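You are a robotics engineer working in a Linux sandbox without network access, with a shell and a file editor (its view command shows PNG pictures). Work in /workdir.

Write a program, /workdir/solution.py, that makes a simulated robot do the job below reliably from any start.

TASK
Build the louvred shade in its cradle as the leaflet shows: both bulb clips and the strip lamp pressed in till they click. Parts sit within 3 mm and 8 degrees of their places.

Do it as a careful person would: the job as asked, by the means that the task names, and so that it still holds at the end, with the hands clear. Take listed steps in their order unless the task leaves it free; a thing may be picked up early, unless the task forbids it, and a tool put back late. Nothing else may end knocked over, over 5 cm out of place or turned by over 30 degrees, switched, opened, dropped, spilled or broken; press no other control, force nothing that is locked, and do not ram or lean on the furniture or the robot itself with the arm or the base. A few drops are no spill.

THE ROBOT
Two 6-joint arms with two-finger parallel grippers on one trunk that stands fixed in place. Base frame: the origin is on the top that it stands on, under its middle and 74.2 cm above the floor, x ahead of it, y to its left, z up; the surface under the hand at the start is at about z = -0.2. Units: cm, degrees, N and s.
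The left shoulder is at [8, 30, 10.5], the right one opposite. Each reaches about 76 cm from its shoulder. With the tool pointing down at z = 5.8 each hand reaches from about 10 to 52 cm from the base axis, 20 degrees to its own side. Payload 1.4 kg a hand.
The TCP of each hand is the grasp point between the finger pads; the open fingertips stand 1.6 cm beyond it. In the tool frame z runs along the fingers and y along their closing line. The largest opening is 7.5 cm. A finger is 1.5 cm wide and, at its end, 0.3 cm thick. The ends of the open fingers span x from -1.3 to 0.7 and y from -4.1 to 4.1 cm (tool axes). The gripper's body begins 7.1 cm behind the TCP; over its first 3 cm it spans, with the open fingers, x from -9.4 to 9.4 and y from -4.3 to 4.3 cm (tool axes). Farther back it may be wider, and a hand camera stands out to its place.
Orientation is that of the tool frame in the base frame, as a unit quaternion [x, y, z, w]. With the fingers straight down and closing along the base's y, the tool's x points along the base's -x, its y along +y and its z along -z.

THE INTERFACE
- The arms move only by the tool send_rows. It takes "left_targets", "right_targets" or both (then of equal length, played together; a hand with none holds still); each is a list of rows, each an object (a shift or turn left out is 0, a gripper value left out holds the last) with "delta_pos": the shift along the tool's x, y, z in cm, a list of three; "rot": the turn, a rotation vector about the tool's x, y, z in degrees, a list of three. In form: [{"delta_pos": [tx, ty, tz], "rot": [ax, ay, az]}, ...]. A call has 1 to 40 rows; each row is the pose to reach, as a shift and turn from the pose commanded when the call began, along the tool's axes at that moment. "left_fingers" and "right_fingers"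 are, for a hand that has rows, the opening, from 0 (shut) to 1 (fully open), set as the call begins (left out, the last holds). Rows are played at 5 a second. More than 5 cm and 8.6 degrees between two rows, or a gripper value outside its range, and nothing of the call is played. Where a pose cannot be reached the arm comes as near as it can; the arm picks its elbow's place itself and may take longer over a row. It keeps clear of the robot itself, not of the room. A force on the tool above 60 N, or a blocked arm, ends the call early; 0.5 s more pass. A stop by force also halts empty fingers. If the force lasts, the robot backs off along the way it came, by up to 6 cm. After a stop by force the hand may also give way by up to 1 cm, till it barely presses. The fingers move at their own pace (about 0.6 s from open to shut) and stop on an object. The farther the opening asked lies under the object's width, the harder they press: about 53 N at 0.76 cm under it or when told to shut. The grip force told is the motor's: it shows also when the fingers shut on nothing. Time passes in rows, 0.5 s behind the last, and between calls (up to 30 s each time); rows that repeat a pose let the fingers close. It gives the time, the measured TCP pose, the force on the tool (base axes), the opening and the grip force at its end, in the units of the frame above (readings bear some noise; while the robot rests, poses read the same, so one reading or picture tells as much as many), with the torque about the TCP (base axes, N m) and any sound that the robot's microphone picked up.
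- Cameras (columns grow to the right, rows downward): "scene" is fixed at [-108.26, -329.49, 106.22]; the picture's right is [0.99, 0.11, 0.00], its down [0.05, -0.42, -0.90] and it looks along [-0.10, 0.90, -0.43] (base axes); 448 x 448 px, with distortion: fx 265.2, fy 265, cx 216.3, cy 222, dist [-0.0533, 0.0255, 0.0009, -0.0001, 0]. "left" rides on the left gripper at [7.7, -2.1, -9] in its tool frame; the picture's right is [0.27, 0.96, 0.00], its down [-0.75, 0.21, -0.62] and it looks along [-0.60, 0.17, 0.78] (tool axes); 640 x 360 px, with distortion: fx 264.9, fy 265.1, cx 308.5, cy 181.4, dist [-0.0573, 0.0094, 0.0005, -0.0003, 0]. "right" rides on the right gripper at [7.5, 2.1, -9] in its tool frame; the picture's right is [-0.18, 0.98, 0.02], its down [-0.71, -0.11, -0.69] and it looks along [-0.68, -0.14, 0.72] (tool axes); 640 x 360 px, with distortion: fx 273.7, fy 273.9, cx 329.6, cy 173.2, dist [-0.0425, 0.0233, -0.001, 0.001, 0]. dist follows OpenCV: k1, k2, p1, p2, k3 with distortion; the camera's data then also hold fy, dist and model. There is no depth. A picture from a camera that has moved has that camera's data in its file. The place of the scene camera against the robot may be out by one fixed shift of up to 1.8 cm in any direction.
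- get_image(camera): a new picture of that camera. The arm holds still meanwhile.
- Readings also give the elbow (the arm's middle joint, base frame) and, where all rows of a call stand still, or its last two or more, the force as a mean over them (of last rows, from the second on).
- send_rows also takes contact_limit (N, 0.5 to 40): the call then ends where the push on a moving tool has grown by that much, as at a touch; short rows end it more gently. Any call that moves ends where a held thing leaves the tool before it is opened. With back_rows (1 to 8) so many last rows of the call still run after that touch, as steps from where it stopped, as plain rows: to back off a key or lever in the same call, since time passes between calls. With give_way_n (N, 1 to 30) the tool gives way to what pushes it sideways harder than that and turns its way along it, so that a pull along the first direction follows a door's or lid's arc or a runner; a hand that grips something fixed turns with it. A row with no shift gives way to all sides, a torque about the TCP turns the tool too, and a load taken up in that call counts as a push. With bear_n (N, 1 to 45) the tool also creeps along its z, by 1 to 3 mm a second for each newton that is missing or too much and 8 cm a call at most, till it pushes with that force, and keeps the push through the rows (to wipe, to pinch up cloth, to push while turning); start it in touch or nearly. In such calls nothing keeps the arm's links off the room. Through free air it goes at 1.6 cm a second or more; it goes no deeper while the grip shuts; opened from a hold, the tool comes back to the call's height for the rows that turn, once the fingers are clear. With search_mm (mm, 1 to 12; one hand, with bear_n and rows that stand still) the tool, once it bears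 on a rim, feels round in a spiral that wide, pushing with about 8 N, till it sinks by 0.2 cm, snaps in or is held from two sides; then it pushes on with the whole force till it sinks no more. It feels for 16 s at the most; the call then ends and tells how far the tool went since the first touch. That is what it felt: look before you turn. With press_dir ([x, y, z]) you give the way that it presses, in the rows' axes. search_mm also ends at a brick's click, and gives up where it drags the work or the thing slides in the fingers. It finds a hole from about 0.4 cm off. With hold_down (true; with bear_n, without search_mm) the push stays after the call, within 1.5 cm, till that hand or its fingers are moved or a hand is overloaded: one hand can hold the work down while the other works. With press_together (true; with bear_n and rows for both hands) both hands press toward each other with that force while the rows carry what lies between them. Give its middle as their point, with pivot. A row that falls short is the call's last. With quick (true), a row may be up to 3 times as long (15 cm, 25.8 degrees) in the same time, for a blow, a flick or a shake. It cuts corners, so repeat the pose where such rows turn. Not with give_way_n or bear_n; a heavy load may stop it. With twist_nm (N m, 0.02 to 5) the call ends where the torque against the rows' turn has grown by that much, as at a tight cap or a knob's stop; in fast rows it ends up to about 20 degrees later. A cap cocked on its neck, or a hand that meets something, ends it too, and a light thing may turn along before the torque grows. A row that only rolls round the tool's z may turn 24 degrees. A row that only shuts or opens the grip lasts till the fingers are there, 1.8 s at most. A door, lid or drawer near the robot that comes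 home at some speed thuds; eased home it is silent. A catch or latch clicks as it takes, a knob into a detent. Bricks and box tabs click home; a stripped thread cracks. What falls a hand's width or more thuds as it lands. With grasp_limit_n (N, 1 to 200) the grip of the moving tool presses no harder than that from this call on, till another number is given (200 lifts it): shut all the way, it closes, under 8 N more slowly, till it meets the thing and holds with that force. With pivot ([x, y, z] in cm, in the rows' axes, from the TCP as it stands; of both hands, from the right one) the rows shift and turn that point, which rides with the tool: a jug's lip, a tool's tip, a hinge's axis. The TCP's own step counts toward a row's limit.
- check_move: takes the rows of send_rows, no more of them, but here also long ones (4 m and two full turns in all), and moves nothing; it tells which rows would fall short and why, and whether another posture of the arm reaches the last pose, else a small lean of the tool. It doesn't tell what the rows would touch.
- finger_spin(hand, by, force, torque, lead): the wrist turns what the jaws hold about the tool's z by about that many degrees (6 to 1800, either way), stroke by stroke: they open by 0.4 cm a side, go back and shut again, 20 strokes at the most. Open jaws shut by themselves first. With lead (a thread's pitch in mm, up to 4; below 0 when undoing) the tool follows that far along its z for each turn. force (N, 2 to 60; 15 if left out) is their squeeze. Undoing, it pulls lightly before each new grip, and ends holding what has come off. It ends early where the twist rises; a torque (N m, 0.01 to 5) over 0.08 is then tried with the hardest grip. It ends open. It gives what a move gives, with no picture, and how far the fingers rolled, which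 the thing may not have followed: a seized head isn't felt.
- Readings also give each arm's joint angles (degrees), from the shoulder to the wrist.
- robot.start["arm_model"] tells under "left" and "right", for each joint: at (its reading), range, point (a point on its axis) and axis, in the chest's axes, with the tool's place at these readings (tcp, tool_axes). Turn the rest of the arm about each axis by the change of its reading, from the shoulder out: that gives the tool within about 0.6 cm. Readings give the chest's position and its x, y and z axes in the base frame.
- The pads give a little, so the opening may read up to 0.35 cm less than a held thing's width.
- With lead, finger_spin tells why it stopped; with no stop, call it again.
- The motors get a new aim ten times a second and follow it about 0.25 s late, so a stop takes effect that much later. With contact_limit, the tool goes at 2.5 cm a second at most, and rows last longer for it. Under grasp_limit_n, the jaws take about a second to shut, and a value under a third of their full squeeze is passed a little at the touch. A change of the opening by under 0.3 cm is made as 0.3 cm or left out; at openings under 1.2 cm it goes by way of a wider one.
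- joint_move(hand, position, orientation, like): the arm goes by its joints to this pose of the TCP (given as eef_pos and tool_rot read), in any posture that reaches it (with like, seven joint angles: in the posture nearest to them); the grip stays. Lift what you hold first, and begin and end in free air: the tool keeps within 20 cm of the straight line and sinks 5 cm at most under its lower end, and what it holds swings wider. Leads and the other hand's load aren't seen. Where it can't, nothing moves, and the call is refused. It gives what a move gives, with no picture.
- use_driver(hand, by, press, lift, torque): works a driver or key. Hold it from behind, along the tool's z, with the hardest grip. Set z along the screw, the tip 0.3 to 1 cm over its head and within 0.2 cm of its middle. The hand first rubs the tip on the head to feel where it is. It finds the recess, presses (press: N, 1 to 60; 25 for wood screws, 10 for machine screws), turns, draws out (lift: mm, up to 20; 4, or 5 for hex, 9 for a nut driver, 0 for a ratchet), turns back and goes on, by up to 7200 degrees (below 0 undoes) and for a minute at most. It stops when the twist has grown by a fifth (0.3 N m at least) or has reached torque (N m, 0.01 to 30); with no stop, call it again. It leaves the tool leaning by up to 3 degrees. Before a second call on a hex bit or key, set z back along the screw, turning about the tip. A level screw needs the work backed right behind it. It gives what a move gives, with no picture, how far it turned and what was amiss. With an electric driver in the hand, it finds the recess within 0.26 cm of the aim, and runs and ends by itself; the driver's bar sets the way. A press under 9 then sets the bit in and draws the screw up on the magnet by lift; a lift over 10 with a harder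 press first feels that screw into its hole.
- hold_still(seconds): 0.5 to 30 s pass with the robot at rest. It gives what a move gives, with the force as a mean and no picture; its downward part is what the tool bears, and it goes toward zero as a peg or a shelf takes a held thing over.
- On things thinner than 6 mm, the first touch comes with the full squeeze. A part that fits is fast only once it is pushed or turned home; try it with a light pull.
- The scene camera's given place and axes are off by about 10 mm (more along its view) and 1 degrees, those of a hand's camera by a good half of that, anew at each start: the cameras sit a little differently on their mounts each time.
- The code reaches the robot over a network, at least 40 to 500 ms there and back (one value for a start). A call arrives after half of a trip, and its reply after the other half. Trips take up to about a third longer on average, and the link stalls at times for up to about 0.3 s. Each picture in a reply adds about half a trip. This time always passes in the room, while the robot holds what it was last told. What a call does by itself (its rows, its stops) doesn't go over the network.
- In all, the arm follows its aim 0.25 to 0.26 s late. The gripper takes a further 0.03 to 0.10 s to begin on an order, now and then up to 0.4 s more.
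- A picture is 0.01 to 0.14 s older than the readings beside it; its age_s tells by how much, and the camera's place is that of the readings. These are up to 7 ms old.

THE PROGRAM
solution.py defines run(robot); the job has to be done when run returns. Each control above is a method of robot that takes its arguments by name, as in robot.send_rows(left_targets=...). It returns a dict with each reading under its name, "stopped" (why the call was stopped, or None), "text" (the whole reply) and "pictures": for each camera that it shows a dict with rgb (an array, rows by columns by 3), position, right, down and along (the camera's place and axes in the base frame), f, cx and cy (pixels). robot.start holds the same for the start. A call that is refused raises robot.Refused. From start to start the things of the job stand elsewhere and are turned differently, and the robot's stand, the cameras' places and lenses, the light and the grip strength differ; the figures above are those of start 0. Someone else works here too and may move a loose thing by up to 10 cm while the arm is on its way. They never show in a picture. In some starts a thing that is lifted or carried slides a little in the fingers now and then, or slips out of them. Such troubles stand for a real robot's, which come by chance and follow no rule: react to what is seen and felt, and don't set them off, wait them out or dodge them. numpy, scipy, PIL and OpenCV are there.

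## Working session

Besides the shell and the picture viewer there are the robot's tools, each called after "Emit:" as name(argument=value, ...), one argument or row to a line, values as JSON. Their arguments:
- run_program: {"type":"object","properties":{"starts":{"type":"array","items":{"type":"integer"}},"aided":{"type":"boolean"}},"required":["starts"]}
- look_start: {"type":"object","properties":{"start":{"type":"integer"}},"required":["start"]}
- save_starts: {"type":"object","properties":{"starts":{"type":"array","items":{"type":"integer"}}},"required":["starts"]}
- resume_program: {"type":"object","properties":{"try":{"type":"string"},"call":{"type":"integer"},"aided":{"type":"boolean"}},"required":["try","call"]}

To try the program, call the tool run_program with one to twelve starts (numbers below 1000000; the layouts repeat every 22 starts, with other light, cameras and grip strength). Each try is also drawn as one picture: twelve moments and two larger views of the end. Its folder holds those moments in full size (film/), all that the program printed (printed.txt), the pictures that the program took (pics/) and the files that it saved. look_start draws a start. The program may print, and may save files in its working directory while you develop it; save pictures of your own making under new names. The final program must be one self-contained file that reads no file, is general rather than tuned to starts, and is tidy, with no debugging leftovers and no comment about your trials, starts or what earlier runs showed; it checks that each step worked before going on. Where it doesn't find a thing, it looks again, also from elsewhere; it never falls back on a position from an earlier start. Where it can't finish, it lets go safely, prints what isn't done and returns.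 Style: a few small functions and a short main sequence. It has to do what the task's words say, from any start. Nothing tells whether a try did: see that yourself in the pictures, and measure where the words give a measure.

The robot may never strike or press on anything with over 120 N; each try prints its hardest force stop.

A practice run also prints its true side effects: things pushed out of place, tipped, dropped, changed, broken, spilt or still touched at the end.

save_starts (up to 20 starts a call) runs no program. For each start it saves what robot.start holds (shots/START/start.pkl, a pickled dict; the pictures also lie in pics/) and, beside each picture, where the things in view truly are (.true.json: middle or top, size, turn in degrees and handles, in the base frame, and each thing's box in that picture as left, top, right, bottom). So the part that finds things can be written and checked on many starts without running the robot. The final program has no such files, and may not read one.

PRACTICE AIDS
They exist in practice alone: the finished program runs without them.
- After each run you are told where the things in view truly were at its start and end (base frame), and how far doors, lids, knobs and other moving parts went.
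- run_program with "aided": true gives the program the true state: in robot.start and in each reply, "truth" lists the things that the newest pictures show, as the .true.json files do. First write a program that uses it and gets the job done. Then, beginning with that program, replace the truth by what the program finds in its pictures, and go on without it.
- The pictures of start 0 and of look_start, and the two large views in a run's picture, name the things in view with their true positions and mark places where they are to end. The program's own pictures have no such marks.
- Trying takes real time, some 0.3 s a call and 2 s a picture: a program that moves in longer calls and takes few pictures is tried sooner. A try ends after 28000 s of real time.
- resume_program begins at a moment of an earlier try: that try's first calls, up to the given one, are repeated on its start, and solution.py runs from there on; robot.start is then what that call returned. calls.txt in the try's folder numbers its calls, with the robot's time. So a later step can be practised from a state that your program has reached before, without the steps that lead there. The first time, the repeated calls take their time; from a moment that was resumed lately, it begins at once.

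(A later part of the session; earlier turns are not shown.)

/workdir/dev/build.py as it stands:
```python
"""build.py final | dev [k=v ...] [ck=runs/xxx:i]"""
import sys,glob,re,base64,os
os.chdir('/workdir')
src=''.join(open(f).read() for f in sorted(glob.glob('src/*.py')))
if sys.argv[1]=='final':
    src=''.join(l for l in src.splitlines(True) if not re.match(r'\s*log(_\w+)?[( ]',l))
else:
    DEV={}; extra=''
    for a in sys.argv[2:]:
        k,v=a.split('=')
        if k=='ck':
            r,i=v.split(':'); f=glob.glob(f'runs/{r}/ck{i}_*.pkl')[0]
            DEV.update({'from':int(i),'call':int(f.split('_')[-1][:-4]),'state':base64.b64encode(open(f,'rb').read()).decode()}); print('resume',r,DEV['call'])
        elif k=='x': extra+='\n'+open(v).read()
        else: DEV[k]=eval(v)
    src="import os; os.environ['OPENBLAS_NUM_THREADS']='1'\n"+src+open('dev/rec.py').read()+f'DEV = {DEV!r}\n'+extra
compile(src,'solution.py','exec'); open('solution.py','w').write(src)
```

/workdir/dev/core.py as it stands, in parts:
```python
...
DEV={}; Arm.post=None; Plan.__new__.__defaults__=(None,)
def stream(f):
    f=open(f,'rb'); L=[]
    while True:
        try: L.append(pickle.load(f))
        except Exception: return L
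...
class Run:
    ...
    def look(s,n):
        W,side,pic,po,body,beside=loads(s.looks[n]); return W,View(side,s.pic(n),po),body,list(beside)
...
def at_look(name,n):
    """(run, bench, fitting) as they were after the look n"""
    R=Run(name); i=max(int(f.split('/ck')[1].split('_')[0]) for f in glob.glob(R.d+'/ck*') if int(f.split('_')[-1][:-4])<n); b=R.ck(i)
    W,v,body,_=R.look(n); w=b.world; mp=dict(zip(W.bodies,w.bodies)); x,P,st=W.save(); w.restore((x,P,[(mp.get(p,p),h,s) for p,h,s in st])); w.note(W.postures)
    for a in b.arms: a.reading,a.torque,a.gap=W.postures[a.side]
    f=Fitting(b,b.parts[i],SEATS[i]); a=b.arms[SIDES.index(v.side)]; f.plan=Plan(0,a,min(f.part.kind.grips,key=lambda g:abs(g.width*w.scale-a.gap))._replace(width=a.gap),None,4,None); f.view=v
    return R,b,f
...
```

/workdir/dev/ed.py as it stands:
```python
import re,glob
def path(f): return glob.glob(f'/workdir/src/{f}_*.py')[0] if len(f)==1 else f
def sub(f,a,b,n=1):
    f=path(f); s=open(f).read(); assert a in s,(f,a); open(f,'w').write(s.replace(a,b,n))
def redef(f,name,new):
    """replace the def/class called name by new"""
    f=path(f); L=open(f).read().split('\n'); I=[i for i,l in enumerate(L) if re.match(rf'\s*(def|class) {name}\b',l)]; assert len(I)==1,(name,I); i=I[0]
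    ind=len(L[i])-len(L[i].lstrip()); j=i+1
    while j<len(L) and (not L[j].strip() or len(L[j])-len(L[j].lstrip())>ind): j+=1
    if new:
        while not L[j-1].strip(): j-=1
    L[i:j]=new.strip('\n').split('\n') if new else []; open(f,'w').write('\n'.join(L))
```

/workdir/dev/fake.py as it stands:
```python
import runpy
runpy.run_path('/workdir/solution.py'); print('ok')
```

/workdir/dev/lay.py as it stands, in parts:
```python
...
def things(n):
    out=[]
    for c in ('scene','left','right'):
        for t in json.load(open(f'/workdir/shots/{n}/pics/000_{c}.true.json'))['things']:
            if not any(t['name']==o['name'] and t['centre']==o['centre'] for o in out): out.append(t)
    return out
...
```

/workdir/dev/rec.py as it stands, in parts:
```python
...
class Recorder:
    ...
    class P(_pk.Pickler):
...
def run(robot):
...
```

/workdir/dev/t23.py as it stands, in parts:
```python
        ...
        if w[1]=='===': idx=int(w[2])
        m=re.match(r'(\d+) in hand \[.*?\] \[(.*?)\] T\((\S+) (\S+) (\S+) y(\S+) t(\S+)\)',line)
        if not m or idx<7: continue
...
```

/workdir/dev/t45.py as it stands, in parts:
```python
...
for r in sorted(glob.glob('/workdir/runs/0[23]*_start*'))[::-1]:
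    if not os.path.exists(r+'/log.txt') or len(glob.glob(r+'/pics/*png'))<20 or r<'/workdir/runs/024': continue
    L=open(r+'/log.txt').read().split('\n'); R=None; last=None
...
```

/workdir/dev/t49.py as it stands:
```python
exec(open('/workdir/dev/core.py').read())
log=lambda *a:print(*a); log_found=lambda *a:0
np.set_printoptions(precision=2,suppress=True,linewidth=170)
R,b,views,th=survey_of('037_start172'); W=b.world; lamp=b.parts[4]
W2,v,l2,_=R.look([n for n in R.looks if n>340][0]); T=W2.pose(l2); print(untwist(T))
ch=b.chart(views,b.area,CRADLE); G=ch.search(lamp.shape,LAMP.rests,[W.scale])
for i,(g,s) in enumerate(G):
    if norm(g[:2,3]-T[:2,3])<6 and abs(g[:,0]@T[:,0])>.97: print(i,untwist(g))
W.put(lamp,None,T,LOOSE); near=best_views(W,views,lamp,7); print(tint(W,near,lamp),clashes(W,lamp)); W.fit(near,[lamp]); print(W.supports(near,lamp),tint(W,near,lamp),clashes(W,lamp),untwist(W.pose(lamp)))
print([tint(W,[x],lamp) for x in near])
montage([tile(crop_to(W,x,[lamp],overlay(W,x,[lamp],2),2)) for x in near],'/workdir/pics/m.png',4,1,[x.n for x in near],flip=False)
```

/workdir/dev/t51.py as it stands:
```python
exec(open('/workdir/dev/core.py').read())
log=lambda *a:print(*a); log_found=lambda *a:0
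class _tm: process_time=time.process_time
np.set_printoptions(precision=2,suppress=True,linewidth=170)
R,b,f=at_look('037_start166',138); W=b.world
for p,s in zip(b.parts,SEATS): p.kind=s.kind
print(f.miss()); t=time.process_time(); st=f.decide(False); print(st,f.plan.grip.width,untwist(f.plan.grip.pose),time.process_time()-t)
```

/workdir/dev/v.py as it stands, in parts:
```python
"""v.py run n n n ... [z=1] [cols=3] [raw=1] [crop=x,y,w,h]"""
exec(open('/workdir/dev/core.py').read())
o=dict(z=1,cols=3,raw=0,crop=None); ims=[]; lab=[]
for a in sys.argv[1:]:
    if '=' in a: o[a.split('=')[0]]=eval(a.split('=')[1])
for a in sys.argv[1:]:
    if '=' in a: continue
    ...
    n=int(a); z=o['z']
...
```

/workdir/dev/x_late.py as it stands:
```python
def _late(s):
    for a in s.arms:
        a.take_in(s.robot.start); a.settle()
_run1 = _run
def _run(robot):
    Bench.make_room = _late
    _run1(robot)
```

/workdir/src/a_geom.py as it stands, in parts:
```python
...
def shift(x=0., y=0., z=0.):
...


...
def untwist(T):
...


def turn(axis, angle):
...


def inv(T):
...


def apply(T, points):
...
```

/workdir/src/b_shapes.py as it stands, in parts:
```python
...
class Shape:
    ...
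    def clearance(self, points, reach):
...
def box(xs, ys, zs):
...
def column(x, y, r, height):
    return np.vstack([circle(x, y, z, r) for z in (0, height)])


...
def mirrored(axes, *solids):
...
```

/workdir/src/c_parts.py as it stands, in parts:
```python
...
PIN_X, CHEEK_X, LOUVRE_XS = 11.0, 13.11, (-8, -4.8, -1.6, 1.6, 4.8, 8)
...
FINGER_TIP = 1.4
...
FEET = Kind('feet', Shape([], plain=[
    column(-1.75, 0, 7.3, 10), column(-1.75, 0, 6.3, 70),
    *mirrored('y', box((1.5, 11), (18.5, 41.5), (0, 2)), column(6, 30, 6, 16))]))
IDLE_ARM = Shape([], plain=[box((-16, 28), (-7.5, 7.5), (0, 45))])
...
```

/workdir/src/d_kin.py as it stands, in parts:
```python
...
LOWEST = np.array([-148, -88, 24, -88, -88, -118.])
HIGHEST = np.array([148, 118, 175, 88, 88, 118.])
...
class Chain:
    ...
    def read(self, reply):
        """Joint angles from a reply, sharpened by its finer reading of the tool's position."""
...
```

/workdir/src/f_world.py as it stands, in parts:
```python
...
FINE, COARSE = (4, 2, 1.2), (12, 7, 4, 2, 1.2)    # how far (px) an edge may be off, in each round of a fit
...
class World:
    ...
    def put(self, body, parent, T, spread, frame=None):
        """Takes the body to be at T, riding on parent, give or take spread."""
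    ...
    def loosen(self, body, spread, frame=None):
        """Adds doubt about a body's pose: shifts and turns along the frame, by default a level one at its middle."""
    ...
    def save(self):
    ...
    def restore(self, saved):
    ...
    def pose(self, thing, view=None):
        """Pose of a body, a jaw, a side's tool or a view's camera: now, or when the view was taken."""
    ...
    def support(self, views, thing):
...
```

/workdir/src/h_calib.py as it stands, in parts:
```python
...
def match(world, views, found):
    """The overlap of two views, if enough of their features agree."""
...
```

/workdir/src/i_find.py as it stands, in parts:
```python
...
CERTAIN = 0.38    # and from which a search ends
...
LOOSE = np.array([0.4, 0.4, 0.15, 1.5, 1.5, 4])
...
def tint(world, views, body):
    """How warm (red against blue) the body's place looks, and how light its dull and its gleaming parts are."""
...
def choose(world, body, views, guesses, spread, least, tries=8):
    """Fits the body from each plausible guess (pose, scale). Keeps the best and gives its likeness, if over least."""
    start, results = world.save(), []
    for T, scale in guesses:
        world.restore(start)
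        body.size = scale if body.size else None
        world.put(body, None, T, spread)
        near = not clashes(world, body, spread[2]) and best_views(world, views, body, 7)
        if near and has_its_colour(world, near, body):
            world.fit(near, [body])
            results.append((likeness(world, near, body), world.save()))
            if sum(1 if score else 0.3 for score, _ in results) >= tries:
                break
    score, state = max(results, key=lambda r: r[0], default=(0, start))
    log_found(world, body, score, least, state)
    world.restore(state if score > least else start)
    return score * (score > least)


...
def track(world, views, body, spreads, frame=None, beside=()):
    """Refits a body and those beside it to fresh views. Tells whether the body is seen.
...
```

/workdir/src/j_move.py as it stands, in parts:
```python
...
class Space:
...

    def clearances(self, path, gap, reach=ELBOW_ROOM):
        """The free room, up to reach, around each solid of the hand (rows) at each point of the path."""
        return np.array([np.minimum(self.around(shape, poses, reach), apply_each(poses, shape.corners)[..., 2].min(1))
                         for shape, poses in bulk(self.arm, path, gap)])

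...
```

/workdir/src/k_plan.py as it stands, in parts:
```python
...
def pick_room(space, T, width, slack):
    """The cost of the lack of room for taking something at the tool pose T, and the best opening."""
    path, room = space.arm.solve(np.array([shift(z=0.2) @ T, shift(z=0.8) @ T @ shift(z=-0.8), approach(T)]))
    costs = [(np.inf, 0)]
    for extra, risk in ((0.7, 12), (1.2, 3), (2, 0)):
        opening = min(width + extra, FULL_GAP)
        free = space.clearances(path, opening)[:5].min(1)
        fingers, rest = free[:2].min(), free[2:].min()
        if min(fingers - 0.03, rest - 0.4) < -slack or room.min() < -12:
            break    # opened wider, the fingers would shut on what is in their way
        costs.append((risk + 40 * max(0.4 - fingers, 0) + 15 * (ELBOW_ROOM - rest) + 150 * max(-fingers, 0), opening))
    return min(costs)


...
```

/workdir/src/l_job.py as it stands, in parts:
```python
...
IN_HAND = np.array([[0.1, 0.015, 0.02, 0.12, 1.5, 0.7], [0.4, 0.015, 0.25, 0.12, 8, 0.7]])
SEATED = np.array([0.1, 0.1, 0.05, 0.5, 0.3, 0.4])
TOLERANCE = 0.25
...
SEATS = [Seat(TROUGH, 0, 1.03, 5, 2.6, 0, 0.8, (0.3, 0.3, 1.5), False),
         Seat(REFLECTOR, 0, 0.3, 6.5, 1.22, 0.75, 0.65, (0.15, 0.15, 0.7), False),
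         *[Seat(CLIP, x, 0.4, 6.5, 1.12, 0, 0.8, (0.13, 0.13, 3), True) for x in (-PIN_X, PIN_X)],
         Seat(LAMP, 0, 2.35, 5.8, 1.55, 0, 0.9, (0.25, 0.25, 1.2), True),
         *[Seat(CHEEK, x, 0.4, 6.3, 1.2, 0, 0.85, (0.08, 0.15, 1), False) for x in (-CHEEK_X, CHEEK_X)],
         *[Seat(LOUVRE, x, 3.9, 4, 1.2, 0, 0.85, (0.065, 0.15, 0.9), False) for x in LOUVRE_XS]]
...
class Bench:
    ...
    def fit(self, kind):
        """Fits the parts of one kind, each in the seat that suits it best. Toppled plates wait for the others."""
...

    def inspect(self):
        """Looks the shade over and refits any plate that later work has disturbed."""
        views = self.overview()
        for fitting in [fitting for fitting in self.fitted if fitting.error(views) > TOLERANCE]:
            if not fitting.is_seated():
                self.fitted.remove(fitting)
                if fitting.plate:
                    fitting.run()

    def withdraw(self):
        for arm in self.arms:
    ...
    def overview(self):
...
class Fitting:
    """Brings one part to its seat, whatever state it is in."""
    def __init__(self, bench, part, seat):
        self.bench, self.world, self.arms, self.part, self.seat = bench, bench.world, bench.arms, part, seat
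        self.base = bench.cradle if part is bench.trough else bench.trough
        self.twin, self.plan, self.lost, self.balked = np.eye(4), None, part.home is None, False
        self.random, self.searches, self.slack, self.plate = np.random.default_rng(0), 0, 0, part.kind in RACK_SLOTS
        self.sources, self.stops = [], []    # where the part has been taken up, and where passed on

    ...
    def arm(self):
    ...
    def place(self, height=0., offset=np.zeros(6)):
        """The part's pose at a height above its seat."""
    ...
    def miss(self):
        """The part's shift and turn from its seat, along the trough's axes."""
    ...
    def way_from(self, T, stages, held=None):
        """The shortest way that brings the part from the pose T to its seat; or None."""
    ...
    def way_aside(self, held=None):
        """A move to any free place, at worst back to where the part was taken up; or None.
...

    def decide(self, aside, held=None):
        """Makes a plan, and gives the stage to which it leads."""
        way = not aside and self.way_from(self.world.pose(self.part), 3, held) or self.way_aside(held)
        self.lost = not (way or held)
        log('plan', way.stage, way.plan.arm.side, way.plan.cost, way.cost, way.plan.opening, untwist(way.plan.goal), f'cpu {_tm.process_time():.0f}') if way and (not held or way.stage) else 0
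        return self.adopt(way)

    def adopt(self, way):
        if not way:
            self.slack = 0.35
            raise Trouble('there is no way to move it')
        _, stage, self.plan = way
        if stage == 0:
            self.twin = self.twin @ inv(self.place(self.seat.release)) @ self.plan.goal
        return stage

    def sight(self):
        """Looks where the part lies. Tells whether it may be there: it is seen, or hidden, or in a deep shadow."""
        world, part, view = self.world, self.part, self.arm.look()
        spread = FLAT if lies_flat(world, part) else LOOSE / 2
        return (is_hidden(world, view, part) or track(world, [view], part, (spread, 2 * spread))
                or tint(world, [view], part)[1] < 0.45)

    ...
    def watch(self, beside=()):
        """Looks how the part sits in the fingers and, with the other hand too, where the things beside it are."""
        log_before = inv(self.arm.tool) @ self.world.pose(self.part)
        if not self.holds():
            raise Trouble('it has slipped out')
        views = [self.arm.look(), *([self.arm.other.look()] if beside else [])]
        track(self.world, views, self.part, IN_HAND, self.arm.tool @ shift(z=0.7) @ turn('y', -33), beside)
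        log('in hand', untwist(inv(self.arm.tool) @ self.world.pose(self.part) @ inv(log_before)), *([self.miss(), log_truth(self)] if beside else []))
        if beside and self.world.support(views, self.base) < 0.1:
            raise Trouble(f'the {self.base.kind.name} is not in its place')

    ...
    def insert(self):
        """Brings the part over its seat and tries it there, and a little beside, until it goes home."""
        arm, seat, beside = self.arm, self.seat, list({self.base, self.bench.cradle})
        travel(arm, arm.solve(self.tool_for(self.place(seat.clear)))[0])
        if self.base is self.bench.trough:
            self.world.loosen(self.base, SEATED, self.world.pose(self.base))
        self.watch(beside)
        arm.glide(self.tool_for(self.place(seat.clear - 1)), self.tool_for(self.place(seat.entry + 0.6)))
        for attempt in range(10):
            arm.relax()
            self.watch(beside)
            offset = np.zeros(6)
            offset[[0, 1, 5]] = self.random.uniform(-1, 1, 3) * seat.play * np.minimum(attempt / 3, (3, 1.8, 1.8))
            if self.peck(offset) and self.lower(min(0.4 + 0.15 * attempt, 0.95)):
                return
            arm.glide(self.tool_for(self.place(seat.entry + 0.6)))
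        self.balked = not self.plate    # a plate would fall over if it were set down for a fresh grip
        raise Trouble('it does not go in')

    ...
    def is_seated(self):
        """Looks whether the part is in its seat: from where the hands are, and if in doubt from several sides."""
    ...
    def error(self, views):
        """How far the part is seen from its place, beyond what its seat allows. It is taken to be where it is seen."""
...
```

View /workdir/pics/m.png

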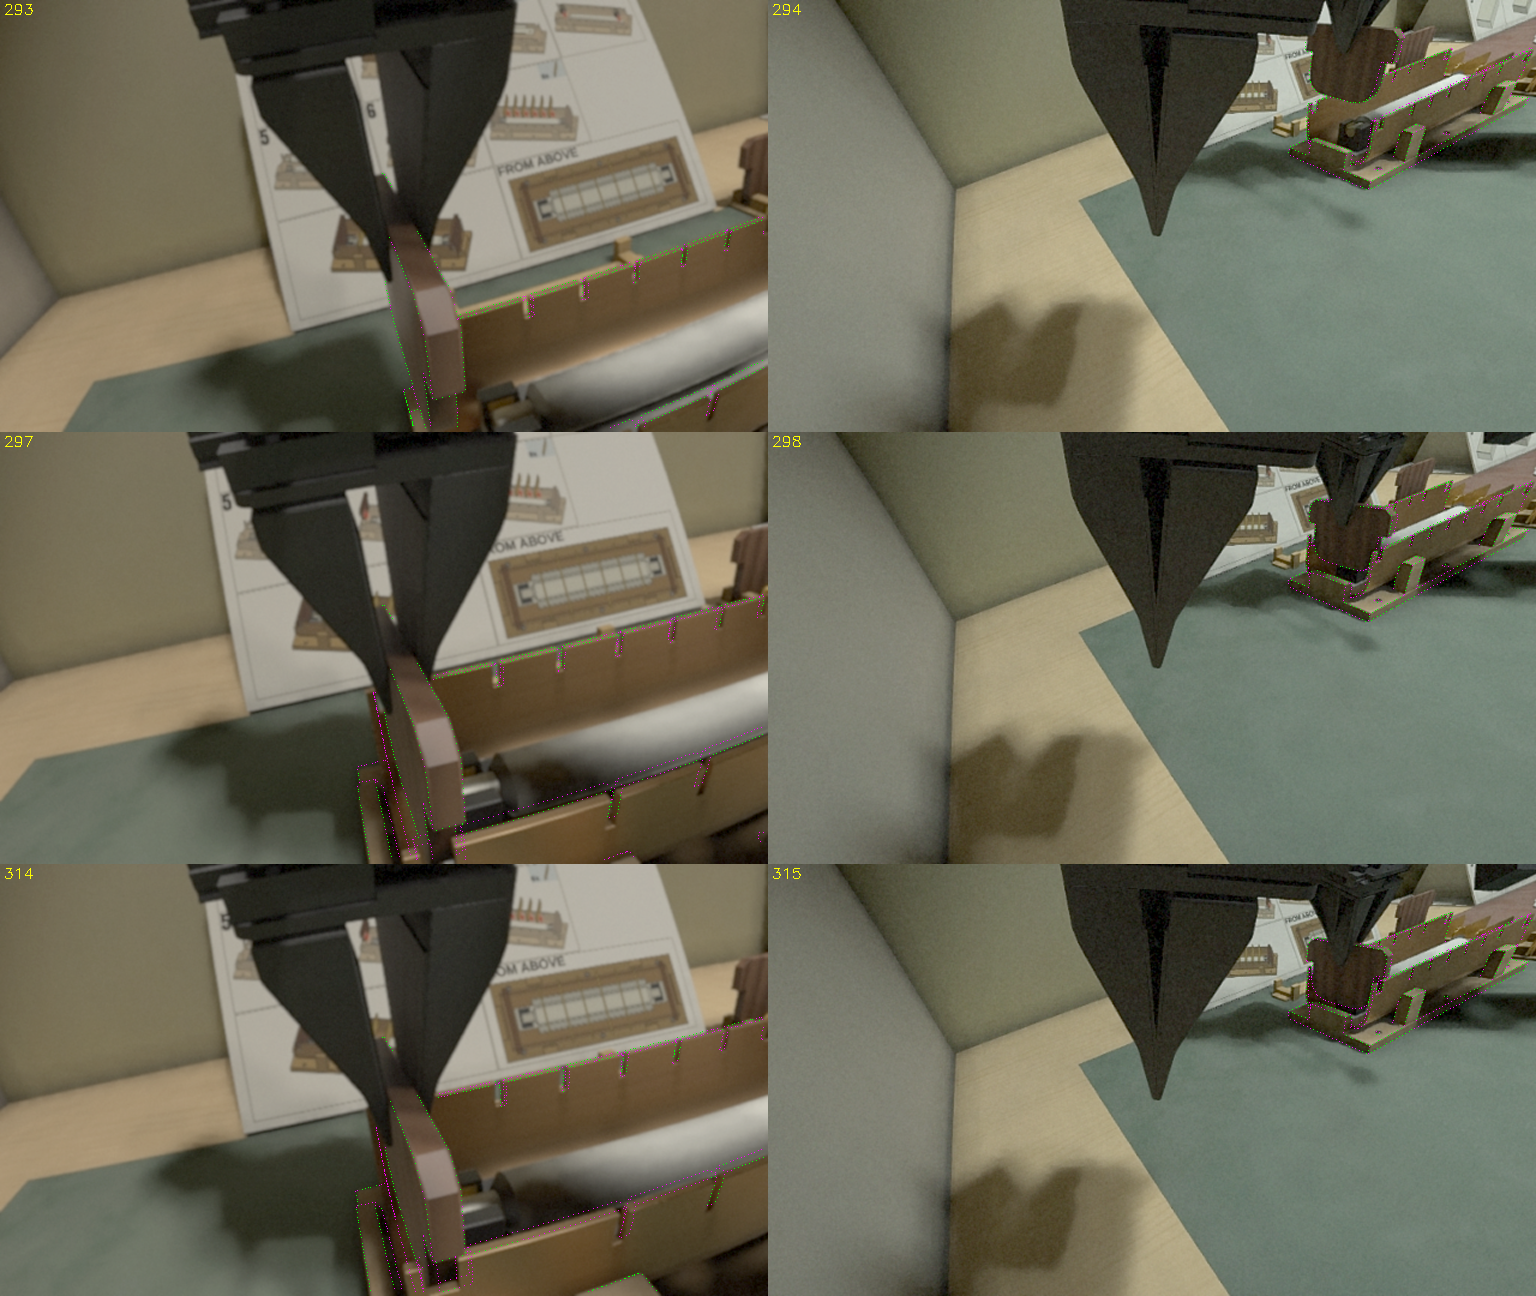

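```bash
cd /workdir && cat > dev/t52.py <<'E'
exec(open('/workdir/dev/core.py').read())
log=lambda *a:0; log_found=log_view=lambda *a:0
np.set_printoptions(precision=2,suppress=True,linewidth=170)
for n in (294,298,315,462):
    R,b,f=at_look('037_start171',n); W=b.world; W0=R.look(n)[0]; views=[R.look(n-1)[1],R.look(n)[1]]
    f.twin=min(f.part.kind.twins,key=lambda t:(setattr(f,'twin',t),abs(f.miss()[5]))[1])
    sup=lambda:np.array([[W.support([v],x) for x in (f.part,b.trough,b.cradle)] for v in views]).ravel()
    rel=lambda:untwist(inv(W.pose(b.cradle))@W.pose(b.trough))[:2]
    print(n,'after',f.miss(),sup(),rel(),W.x[W.errors['right']][:6])
    W.x,W.P,W.known=W0.before[0].copy(),W0.before[1].astype(float),{}; W.P+=1e-7*np.eye(len(W.P))
    print('  prior',f.miss(),sup(),rel(),W.x[W.errors['right']][:6]); s=W.save()
    for sp in (0,.15,.4):
      for bl in (FINE,COARSE):
        W.restore(s); i=W.errors['right'][:6]; W.P[i,i]+=sp**2
        for v in views: v.wobble=np.zeros(12)
        W.fit(views,[f.part,b.trough,b.cradle],bl); [W.adopt(v) for v in views]; print('  ',sp,len(bl),f.miss(),sup(),rel(),W.x[W.errors['right']][:6])
E
python dev/t52.py; python dev/build.py dev ck=037_start166:1 call=117 to=2 troubles=6 x=dev/x_late.py && python dev/fake.py
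```

```text
294 after [ 37.37  14.66  -0.79   1.49   2.04 -89.8 ] [-0.01  0.41  0.6   0.3   0.3   0.5 ] [-0.31 -0.09] [-0.47  0.18  0.25  3.08  1.46 -3.3 ]
  prior [ 37.74  14.63  -1.34   0.1    0.41 -90.1 ] [-0.01 -0.01  0.04  0.25  0.33  0.51] [0.02 0.03] [-0.81 -0.01  0.74  1.31  1.48 -4.06]
   0 3 [ 37.74  14.42  -1.52  -0.36  -0.63 -90.07] [-0.02  0.27  0.    0.27  0.31  0.5 ] [-0.01 -0.1 ] [-0.64  0.39  0.81  1.26  0.92 -3.96]
   0 5 [ 37.48  14.53  -0.72   1.64   2.32 -89.86] [0.38 0.41 0.56 0.28 0.27 0.49] [-0.26 -0.09] [-0.52  0.27  0.35  2.93  1.34 -3.61]
   0.15 3 [ 37.79  14.5   -1.36   0.03   0.15 -90.11] [-0.01  0.27  0.31  0.27  0.33  0.5 ] [ 0.02 -0.01] [-0.84  0.75  1.01  0.96  1.   -4.1 ]
   0.15 5 [ 37.7   14.56  -0.68   1.6    1.51 -90.14] [0.4  0.29 0.5  0.24 0.33 0.51] [-0.08 -0.  ] [-0.31  0.41  1.02  2.59  1.58 -3.65]
   0.4 3 [ 37.75  14.58  -1.31   0.2    0.27 -90.07] [0.02 0.27 0.32 0.26 0.35 0.51] [ 0.03 -0.01] [-0.96  1.08  1.    0.66  1.19 -4.06]
   0.4 5 [ 37.75  14.61  -0.72   1.53   1.62 -90.14] [0.39 0.29 0.53 0.28 0.3  0.5 ] [-0.02  0.04] [-0.21  0.31  1.49  2.34  1.73 -3.62]
298 after [ 37.26  14.68  -0.84   1.22   1.93 -89.69] [-0.09  0.18  0.26  0.32  0.29  0.46] [-0.4  -0.11] [-0.64  0.04 -0.08  2.64  1.64 -3.54]
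  prior [ 37.37  14.66  -0.79   1.49   2.04 -89.8 ] [ 0.13  0.01 -0.11  0.35  0.28  0.47] [-0.31 -0.09] [-0.47  0.18  0.25  3.08  1.46 -3.3 ]
   0 3 [ 37.38  14.62  -0.7    1.56   2.25 -89.66] [0.32 0.04 0.25 0.34 0.28 0.47] [-0.32 -0.1 ] [-0.29  0.18  0.18  2.79  1.32 -4.08]
   0 5 [ 37.29  14.7   -0.69   1.46   2.2  -89.58] [0.34 0.14 0.27 0.33 0.3  0.47] [-0.36 -0.08] [-0.61  0.14 -0.03  2.5   1.56 -4.  ]
   0.15 3 [ 37.37  14.67  -0.68   1.59   2.26 -89.61] [0.33 0.06 0.25 0.33 0.3  0.47] [-0.31 -0.09] [-0.21  0.16  0.3   2.69  1.44 -4.13]
   0.15 5 [ 37.33  14.66  -0.68   1.54   2.16 -89.55] [0.35 0.23 0.41 0.34 0.27 0.47] [-0.32 -0.13] [-0.86  0.13 -0.03  2.26  1.52 -3.95]
   0.4 3 [ 37.35  14.68  -0.73   1.48   2.15 -89.64] [0.33 0.06 0.25 0.34 0.3  0.46] [-0.31 -0.1 ] [-0.12 -0.13  0.87  2.29  1.65 -4.11]
   0.4 5 [ 37.36  14.67  -0.67   1.57   2.1  -89.58] [0.36 0.23 0.44 0.33 0.3  0.47] [-0.3  -0.11] [-0.85 -0.04  0.3   2.02  1.55 -3.96]
315 after [ 37.24  14.67  -0.89   1.09   1.76 -89.67] [-0.1   0.11  0.56  0.33  0.31  0.47] [-0.42 -0.13] [-0.8   0.1  -0.07  2.42  1.4  -3.43]
  prior [ 37.26  14.68  -0.84   1.22   1.93 -89.69] [-0.04  0.    0.28  0.32  0.31  0.47] [-0.4  -0.11] [-0.64  0.04 -0.08  2.64  1.64 -3.54]
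   0 3 [ 37.33  14.51  -1.01   0.86   1.63 -89.68] [0.37 0.11 0.5  0.36 0.31 0.48] [-0.39 -0.16] [-0.65  0.12 -0.05  2.36  1.61 -3.79]
   0 5 [ 37.33  14.5   -1.     0.87   1.64 -89.68] [0.36 0.12 0.51 0.36 0.33 0.47] [-0.39 -0.16] [-0.65  0.13 -0.05  2.36  1.62 -3.79]
   0.15 3 [ 37.33  14.51  -1.06   0.8    1.56 -89.69] [0.36 0.13 0.56 0.37 0.31 0.48] [-0.39 -0.16] [-0.69  0.16 -0.09  2.39  1.51 -3.85]
   0.15 5 [ 37.33  14.51  -1.06   0.79   1.54 -89.7 ] [0.35 0.13 0.56 0.37 0.3  0.48] [-0.39 -0.16] [-0.69  0.16 -0.08  2.38  1.51 -3.85]
   0.4 3 [ 37.31  14.56  -1.06   0.8    1.55 -89.69] [0.3  0.15 0.51 0.37 0.32 0.47] [-0.39 -0.14] [-0.84  0.26 -0.41  2.69  1.07 -4.05]
   0.4 5 [ 37.3   14.63  -1.03   0.89   1.54 -89.7 ] [0.25 0.18 0.49 0.37 0.31 0.46] [-0.37 -0.11] [-1.01  0.53 -1.06  3.24  0.55 -4.31]
462 after [ 37.09  14.62  -1.06   0.26   0.22 -89.39] [-0.04  0.15  0.29  0.27  0.35  0.49] [-0.51 -0.29] [-0.72  0.14 -0.32  2.76  0.99 -3.79]
  prior [ 37.01  14.55  -1.13   0.01   0.02 -89.43] [ 0.06  0.11 -0.06  0.28  0.31  0.49] [-0.6  -0.33] [-0.87  0.16 -0.17  2.94  1.02 -3.82]
   0 3 [ 37.17  14.42  -1.23  -0.     0.08 -89.49] [0.31 0.17 0.3  0.36 0.33 0.49] [-0.5  -0.32] [-0.56  0.11 -0.29  2.75  1.18 -4.07]
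   0 5 [ 37.18  14.45  -1.24  -0.13  -0.19 -89.49] [0.37 0.21 0.34 0.35 0.33 0.5 ] [-0.49 -0.32] [-0.78  0.05 -0.59  2.85  1.12 -4.11]
   0.15 3 [ 37.15  14.46  -1.2    0.08   0.18 -89.47] [0.34 0.17 0.31 0.36 0.35 0.49] [-0.51 -0.31] [-0.49 -0.01 -0.23  2.78  1.22 -4.09]
   0.15 5 [ 37.18  14.44  -1.23  -0.09  -0.16 -89.5 ] [0.36 0.22 0.36 0.35 0.33 0.49] [-0.49 -0.32] [-0.79  0.03 -0.66  2.95  1.01 -4.15]
   0.4 3 [ 37.18  14.46  -1.12   0.19   0.26 -89.45] [0.33 0.18 0.31 0.37 0.35 0.49] [-0.49 -0.3 ] [-0.43 -0.2   0.2   2.38  1.5  -3.96]
   0.4 5 [ 37.18  14.42  -1.23  -0.08  -0.16 -89.51] [0.36 0.23 0.37 0.35 0.32 0.5 ] [-0.5  -0.33] [-0.83  0.22 -1.03  3.24  0.89 -4.17]
resume 037_start166 101
ok
```

Emit:
resume_program(
  try="037_start166",
  call=117,
  aided=true,
)

```text
start 166: the program ran to its end; ended at 1323 s after 302 calls; force stops 1, the hardest at 60 N; side effects: tr trough is still touched; picture: runs/039_start166/film.png
truly, at the start (base frame, cm): 
truly, at the end (base frame, cm): 
truly, parts that move: white spares box right front ear turns from 90 (shut) to 0 (open) degrees: -0 at the start, -0 to -0 on the way, -0 at the end; white spares box right side turns from 90 (shut) to 0 (open) degrees: 0 at the start, 0 to 0 on the way, 0 at the end; white spares box right back ear turns from 90 (shut) to 0 (open) degrees: 0 at the start, 0 to 0 on the way, 0 at the end; white spares box inner wall turns from 90 (shut) to 0 (open) degrees: 0 at the start, 0 to 0 on the way, 0 at the end
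reflector: the fingers missed it
reflector: the reflector is not to be seen
reflector: there is no way to move it
reflector: the reflector is not to be seen
reflector: there is no way to move it
reflector: the reflector is not to be seen
reflector: stopped in row 6 (right hand): the arm was blocked (hand on something outside); the commanded pose is now the measured one
reflector: stopped in row 13 (right hand): the force on the tool passed its limit at 60 N (the readings are from after the stop); the commanded pose is now the measured one
too many troubles
```

```bash
cd /workdir && dev/l 039_start166 0 2000 'scan' 42 | cut -c1-200; python - <<'E'
exec(open('/workdir/dev/core.py').read())
np.set_printoptions(precision=1,suppress=True,linewidth=170); print(LOWEST,HIGHEST)
for c in stream('/workdir/runs/037_start171/ctl.pkl'):
    if 290<=c['n']<=303 or c['n'] in (618,621,622): print(c['n'],c['side'],c['r'],c['aims'][-1]-c['r'],c['w'].round(2).tolist())
E
```

```text
119 === 1 reflector cpu 1
119 plan 0 right 29.92 29.92 6.35 [37.83 -6.97 2.24 .4 .2 88.0] cpu 1
121   view reflector [.07 .07 .02] .01
121 seen =
123   view reflector [.11 .07 .03] .03
125 grip [.01 -.01 .15 .1 .2 .6] 0 5.15
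125 TROUBLE the fingers missed it
145 find reflector .15 .38 [37.76 -5.49 2.60]
145 find reflector .18 .38 [48.02 1.97 5.88]
159 find reflector .20 .38 [37.51 -5.68 2.78]
175 find reflector .21 .27 [10.97 38.59 .62]
175 TROUBLE the reflector is not to be seen
191 find reflector .18 .38 [37.60 -7.57 2.51]
191 find reflector .11 .38 [34.49 -5.30 1.01]
205 find reflector .18 .38 [37.63 -7.45 2.23]
221 find reflector .33 .27 [8.38 -31.22 .47]
221 TROUBLE there is no way to move it
253 find reflector .20 .27 [27.49 -50.52 .67]
253 TROUBLE the reflector is not to be seen
271 find reflector .34 .38 [7.90 -30.98 .55]
271 find reflector .29 .38 [-5.43 -28.75 .42]
287 find reflector .27 .38 [7.96 -30.63 .50]
307 find reflector .28 .27 [37.51 -7.52 2.19]
307 TROUBLE there is no way to move it
325 find reflector .17 .38 [37.65 -8.71 2.14]
325 find reflector .16 .38 [54.74 2.89 1.32]
339 find reflector .33 .38 [37.09 -7.43 2.92]
359 find reflector .25 .27 [37.14 -7.48 2.27]
359 TROUBLE the reflector is not to be seen
391 find reflector .43 .27 [37.10 -7.62 2.57]
391 plan 0 right 38.35 38.35 7.14 [37.87 -6.94 2.25 .4 .1 88.1] cpu 249
393   view reflector [.26 .42 .31] .32
393 seen [-.10 -.24 .17 -.1 -1.8 -1.2]
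395   view reflector [.28 .26 .26] .25
398 grip [.04 .65 -.20 -1.6 .1 .4] 5.28 5.14
399 load 1.81
400   view reflector [.05 .23 .06] .10
400 in hand [.09 .02 .09 0 1.4 -.2]
403   view reflector [.07 .11 .09] .08 [.14 .19 .51] [0 .11 .50]
403 in hand = [.87 -.07 5.90 .1 -1.7 -1.3] T(.65 -1.06 .88 y0 t29)
407   view reflector [-.03 .06 .13] .13 [-.03 .16 .32] [-.04 .06 .48]
407 in hand = [1.12 -1.62 1.87 -2.9 -2.2 -.1] T(.65 -1.06 .87 y0 t29)
[-148.  -88.   24.  -88.  -88. -118.] [148. 118. 175.  88.  88. 118.]
290 right [  3.1  -8.2 118.9  68.5  18.8  97.9] [ 0.1 -1.  -1.2  0.7  0.2  0. ] [0.0, 3.8, 5.0, 0.02, -0.17, 0.0]
292 right [52.5 50.4 26.2 84.1 13.8 54.8] [ 0.1  2.2 -1.9  4.2 -0.4 -0.6] [0.0, 11.45, 4.98, 0.52, -0.12, 0.0]
295 right [51.  46.1 45.9 72.8 12.5 53.9] [ 0.1 -2.3  1.  -2.2  0.1  0.3] [0.0, 11.36, 5.32, 0.41, -0.11, -0.0]
296 right [50.9 45.7 45.7 73.2 12.5 53.8] [-0.1 -0.  -0.  -0.4  0.1  0. ] [0.0, 11.32, 5.31, 0.42, -0.11, 0.0]
299 right [50.7 45.7 45.7 73.2 12.5 54.1] [ 0.  -0.  -0.1 -0.8  1.1  0.2] [0.0, 11.32, 5.31, 0.42, -0.11, -0.0]
300 right [50.8 45.7 45.5 73.3 12.6 54.1] [-0.1 -0.   0.1 -1.3  1.2  0.2] [0.0, 11.32, 5.31, 0.42, -0.11, 0.0]
301 right [50.8 45.8 45.3 73.3 12.6 54.1] [-0.  -0.1  0.3 -1.8  1.9  0.2] [0.0, 11.33, 5.31, 0.42, -0.11, 0.0]
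302 right [50.9 45.7 45.6 73.2 12.9 54.2] [-0.1 -0.   0.  -2.   2.1  0.1] [0.0, 11.32, 5.31, 0.42, -0.11, 0.0]
303 right [50.9 45.7 45.7 73.1 13.3 54.1] [-0.2 -0.  -0.1 -2.3  2.5  0.2] [0.0, 11.32, 5.32, 0.42, -0.12, 0.0]
618 right [52.3 45.7 37.2 79.2 17.8 54.7] [ 0.1  0.8 -0.1  0.1  1.3  0.7] [0.0, 11.17, 5.16, 0.48, -0.15, 0.0]
621 right [52.  43.6 50.9 69.4 16.  55.7] [ 0.3 -2.2  1.3 -2.4  0.4  0.5] [0.0, 11.17, 5.38, 0.43, -0.14, -0.0]
622 right [51.7 43.6 51.2 69.2 16.  55.6] [-0.1 -0.4 -0.3 -0.3  0.6  0.1] [0.0, 11.17, 5.38, 0.43, -0.14, -0.0]
```

```bash
cd /workdir && grep get_image runs/039_start166/calls.txt | awk '$1>125 && $1<195 {printf $1" "}'; python dev/v.py 039_start166 $(grep get_image runs/039_start166/calls.txt | awk '$1>125 && $1<146 {printf $1" "}') cols=3 z=0.7
```

```text
132 134 136 139 141 143 145 148 150 152 154 157 159 162 164 166 169 171 173 175 178 180 182 184 187 189 191 194 
```

View /workdir/pics/m.png

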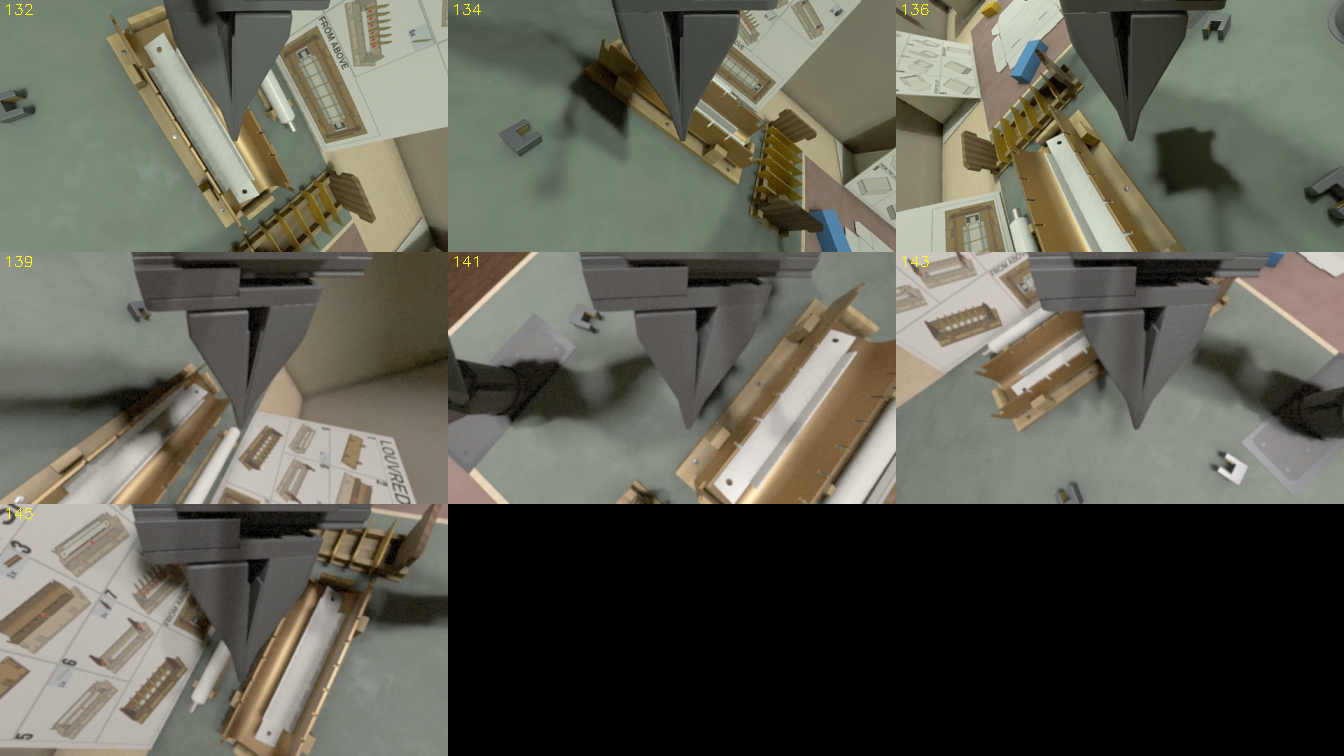

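```bash
cd /workdir && cat > dev/t52.py <<'E'
exec(open('/workdir/dev/core.py').read())
log=lambda *a:0; log_found=log_view=lambda *a:0
np.set_printoptions(precision=2,suppress=True,linewidth=170)
for n,tr in ((294,-1.06),(298,.31),(315,.2),(458,.18),(462,1.08),(479,.49)):
    R=Run('037_start171'); W,v1,part,bs=R.look(n); views=[R.look(n-1)[1],v1]
    trough,cradle=sorted(bs,key=lambda b:b.kind.name!='trough')
    sup=lambda:np.array([[W.support([v],x) for x in (part,trough,cradle)] for v in views]).ravel()
    rel=lambda:untwist(inv(W.pose(cradle))@W.pose(trough))[:2]
    x=lambda:round(abs((inv(W.pose(trough))@W.pose(part))[0,3])-CHEEK_X*W.scale,2)
    print(n,'true',-tr+.08,'after',x(),sup(),rel())
    W.x,W.P,W.known=W.before[0].copy(),W.before[1].astype(float),{}; W.P+=1e-7*np.eye(len(W.P)); s=W.save()
    for sp in (0,.15,.4):
        W.restore(s); i=W.errors['right'][:6]; W.P[i,i]+=sp**2
        T=W.pose(cradle)@shift(z=1.03*W.scale); T=T if T[:,0]@W.pose(trough)[:,0]>0 else T@turn('z',180); W.put(trough,cradle,T,SEATED,T)
        for v in views: v.wobble=np.zeros(12)
        track(W,views,part,IN_HAND,W.pose('right')@shift(z=.7)@turn('y',-33),bs); print('    ',sp,x(),sup(),rel())
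E
python dev/t52.py
```

```text
294 true 1.1400000000000001 after 1.71 [0.52 0.41 0.6  0.43 0.3  0.5 ] [-0.31 -0.09]
     0 1.76 [0.52 0.42 0.6  0.46 0.3  0.5 ] [-0.36 -0.14]
     0.15 1.77 [0.53 0.24 0.58 0.49 0.32 0.5 ] [-0.31 -0.17]
     0.4 1.74 [0.53 0.27 0.57 0.47 0.35 0.52] [-0.3  -0.16]
298 true -0.22999999999999998 after 0.21 [0.55 0.18 0.26 0.27 0.29 0.46] [-0.4  -0.11]
     0 -0.17 [0.54 0.24 0.25 0.2  0.33 0.45] [0.  0.1]
     0.15 -0.18 [0.54 0.26 0.3  0.21 0.34 0.47] [0.   0.05]
     0.4 -0.18 [0.54 0.26 0.29 0.2  0.33 0.47] [0.01 0.09]
315 true -0.12000000000000001 after 0.31 [0.53 0.11 0.56 0.23 0.31 0.47] [-0.42 -0.13]
     0 -0.09 [0.54 0.46 0.49 0.25 0.33 0.47] [0.01 0.04]
     0.15 -0.09 [0.54 0.46 0.5  0.25 0.33 0.47] [0.01 0.03]
     0.4 -0.09 [0.54 0.46 0.51 0.25 0.34 0.47] [0.   0.01]
458 true -0.09999999999999999 after 0.55 [0.54 0.28 0.19 0.14 0.32 0.48] [-0.6  -0.33]
     0 -0.04 [0.54 0.33 0.21 0.12 0.3  0.47] [ 0.01 -0.12]
     0.15 -0.04 [0.54 0.33 0.25 0.13 0.3  0.47] [ 0.01 -0.11]
     0.4 -0.05 [0.54 0.35 0.25 0.11 0.31 0.48] [ 0.   -0.13]
462 true -1.0 after -0.51 [0.47 0.15 0.29 0.29 0.35 0.49] [-0.51 -0.29]
     0 -1.01 [0.47 0.34 0.48 0.31 0.33 0.5 ] [ 0.01 -0.  ]
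     0.15 -1.01 [0.47 0.34 0.48 0.31 0.33 0.49] [ 0.01 -0.01]
     0.4 -1.02 [0.48 0.34 0.49 0.31 0.33 0.49] [ 0.02 -0.01]
479 true -0.41 after 0.01 [0.5  0.16 0.51 0.25 0.35 0.48] [-0.54 -0.29]
     0 -0.45 [0.52 0.47 0.52 0.24 0.37 0.48] [-0.07  0.03]
     0.15 -0.45 [0.53 0.48 0.53 0.22 0.37 0.48] [-0.07  0.02]
     0.4 -0.45 [0.54 0.48 0.55 0.26 0.36 0.48] [-0.07  0.01]
```

```bash
cd /workdir && cat > dev/t53.py <<'E'
exec(open('/workdir/dev/core.py').read())
import re
log=lambda *a:0; log_found=log_view=lambda *a:0
np.set_printoptions(precision=2,suppress=True,linewidth=170)
D=[]
for name in sys.argv[1:]:
    R=Run(name)
    for l in open(R.d+'/log.txt'):
        m=re.match(r'(\d+) in hand \[.*?\] \[(.*?)\] T\((\S+) (\S+) (\S+)',l)
        if not m: continue
        n=int(m[1]); est=np.array(m[2].split(),float); tr=np.array([m[3],m[4],m[5]],float)
        if est[2]>3.5 or abs(tr[0])>3: continue
        W,v1,part,bs=R.look(n)
        if len(bs)<2: continue
        views=[R.look(n-1)[1],v1]; trough,cradle=sorted(bs,key=lambda b:b.kind.name!='trough')
        x=lambda:(inv(W.pose(trough))@W.pose(part))[:2,3]; rel=lambda:untwist(inv(W.pose(cradle))@W.pose(trough))[:3]
        a=x(); s0=W.support(views[:1],trough); r0=rel()
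        W.x,W.P,W.known=W.before[0].copy(),W.before[1].astype(float),{}; W.P+=1e-7*np.eye(len(W.P))
        T=W.pose(cradle)@shift(z=1.03*W.scale); T=T if T[:,0]@W.pose(trough)[:,0]>0 else T@turn('z',180); W.put(trough,cradle,T,SEATED,T)
        track(W,views,part,IN_HAND,W.pose(views[0].side)@shift(z=.7)@turn('y',-33),bs); d=x()-a
        e=est[:2]-tr[:2]; D.append(np.r_[e,e+d])
        if abs(d).max()>.06: print(name[-3:],n,part.kind.name,e,e+d,np.array([s0,W.support(views[:1],trough)]),r0,rel())
D=np.array(D); print(len(D),(np.sqrt((D**2).mean(0))*10),np.median(abs(D),0)*10)
E
python dev/t53.py 037_start165 037_start167 037_start168 037_start170 | tail -25 > /tmp/a.txt & python dev/t53.py 037_start172 037_start173 037_start174 037_start175 | tail -25; wait; cat /tmp/a.txt
```

```text
172 430 cheek [-0.04  0.  ] [-0.03  0.08] [0.45 0.51] [0.07 0.07 1.13] [ 0.07 -0.02  1.11]
173 314 cheek [-0.08  0.1 ] [-0.11 -0.04] [0.41 0.46] [0.08 0.09 1.16] [0.06 0.   1.14]
173 323 cheek [-0.07  0.01] [-0.09 -0.11] [0.43 0.46] [0.08 0.08 1.16] [ 0.06 -0.01  1.13]
174 290 cheek [-0.12 -0.06] [-0.13  0.01] [0.38 0.38] [-0.02  0.08  1.12] [-0.02  0.03  1.07]
64 [0.64 0.7  0.65 0.69] [0.4  0.45 0.42 0.43]
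53 [0.57 0.49 0.56 0.49] [0.4  0.4  0.38 0.34]
```

```bash
cd /workdir && python - <<'E'
import sys; sys.path.insert(0,'/workdir/dev')
from ed import *
sub('l','''        if self.base is self.bench.trough:
            self.world.loosen(self.base, SEATED, self.world.pose(self.base))
        self.watch(beside)''','''        self.watch(beside)''')
sub('l','''        track(self.world, views, self.part, IN_HAND,''','''        if self.bench.trough in beside:    # it is fitted afresh, since a fit may settle on the wrong side of its slots
            centred = self.bench.fitted[0].place()
            self.world.put(self.base, self.bench.cradle, centred, SEATED, centred)
        track(self.world, views, self.part, IN_HAND,''')
redef('l','inspect','''
    def inspect(self):
        """Looks the shade over and refits any plate that later work has disturbed."""
        views = self.overview()
        for fitting in [fitting for fitting in self.fitted[::-1] if fitting.error(views) > TOLERANCE]:
            if not fitting.is_seated():
                self.fitted.remove(fitting)
                if fitting.plate:
                    fitting.run()
''')
sub('l','''or tint(world, [view], part)[1] < 0.45)''','''or part.shape.radius < 8 and tint(world, [view], part)[1] < 0.45)''')
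redef('l','decide','''
    def decide(self, aside, held=None):
        """Makes a plan, and gives the stage to which it leads. Once there was none, the fingers may brush things."""
        for self.slack in (0, 0.35)[:1 + self.cornered]:
            way = not aside and self.way_from(self.world.pose(self.part), 3, held) or self.way_aside(held)
            if way:
                break
        self.lost = not (way or held)
        log('plan', way.stage, way.plan.arm.side, way.plan.cost, way.cost, way.plan.opening, untwist(way.plan.goal), f'cpu {_tm.process_time():.0f}') if way and (not held or way.stage) else 0
        return self.adopt(way)
''')
sub('l','''            self.slack = 0.35
''','''            self.cornered = True
''')
sub('l','''        self.twin, self.plan, self.lost, self.balked = np.eye(4), None, part.home is None, False
''','''        self.twin, self.plan = np.eye(4), None
        self.lost, self.balked, self.cornered = part.home is None, False, False
''')
sub('k','''        if min(fingers - 0.03, rest - 0.4) < -slack or room.min() < -12:
            break    # opened wider, the fingers would shut on what is in their way
''','''        if min(fingers - 0.03, rest - 0.4) < -slack or room.min() < -12 or space.is_between(T, opening):
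            break
''')
sub('j','''    def clearances(self''','''    def is_between(self, tool, gap):
        """Whether fingers that shut at this tool pose would catch an obstacle."""
        line = apply(tool, box([0], np.linspace(-gap, gap, 80) / 2, [FINGER_TIP - 0.5]))
        return any(shape.clearance(apply(back, line), 1) < -0.05 for shape, back in self.obstacles)

    def clearances(self''')
sub('c','''    column(-1.75, 0, 7.3, 10), column(-1.75, 0, 6.3, 70),
    *mirrored('y', box((1.5, 11), (18.5, 41.5), (0, 2)), column(6, 30, 6, 16))]))''','''    column(-1.75, 0, 7.3, 10), column(-1.75, 0, 6.3, 70),
    *mirrored('y', box((1.5, 11), (18.5, 41.5), (0, 2)), column(6, 30, 6, 16))]))''')
sub('b','for z in (0, height)])','for z in (-height, height)])')
sub('i','''            if sum(1 if score else 0.3 for score, _ in results) >= tries:
                break''','''            scores = [score for score, _ in results]
            if sum(1 if score else 0.3 for score in scores) >= (tries if max(scores) > CERTAIN else max(tries, 25)):
                break''')
E
cat >> dev/x_late.py <<'E'
_fi = Fitting.__init__
def _fi2(f, b, part, seat):
    _fi(f, b, part, seat)
    if SEATS.index(seat) == DEV['from']: f.world.put(part, None, f.place(4), LOOSE); f.lost = True
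Fitting.__init__ = _fi2
E
python dev/t51.py; python dev/t49.py | head -3;  python dev/build.py dev ck=037_start166:1 call=117 to=2 troubles=4 x=dev/x_late.py && python dev/fake.py
```

```text
[   0.54   -0.71    0.97    0.1    51.66 -172.26]
plan 1 right 96.72196356532561 129.14279505679033 2.103394034381877 [17.04 -3.69  0.    0.    0.   30.  ] cpu 1
1 0.10339403438187718 [  -0.     -2.76    1.67    0.   -171.67  -54.13] 0.6836070630000001
[49.37 -4.83  2.19  4.04  3.5  87.45]
84 [49.51 -4.8   2.02  0.    0.   87.64]
194 [48.61 -6.9   1.26  0.    0.   87.64]
resume 037_start166 101
ok
```

Emit:
resume_program(
  try="037_start166",
  call=117,
  aided=true,
)

```text
start 166: the program ran to its end; ended at 464 s after 62 calls; force stops 0; side effects: the hand isn't clear of tr trough; picture: runs/040_start166/film.png
truly, at the start (base frame, cm): 
truly, at the end (base frame, cm): 
end of the test
```

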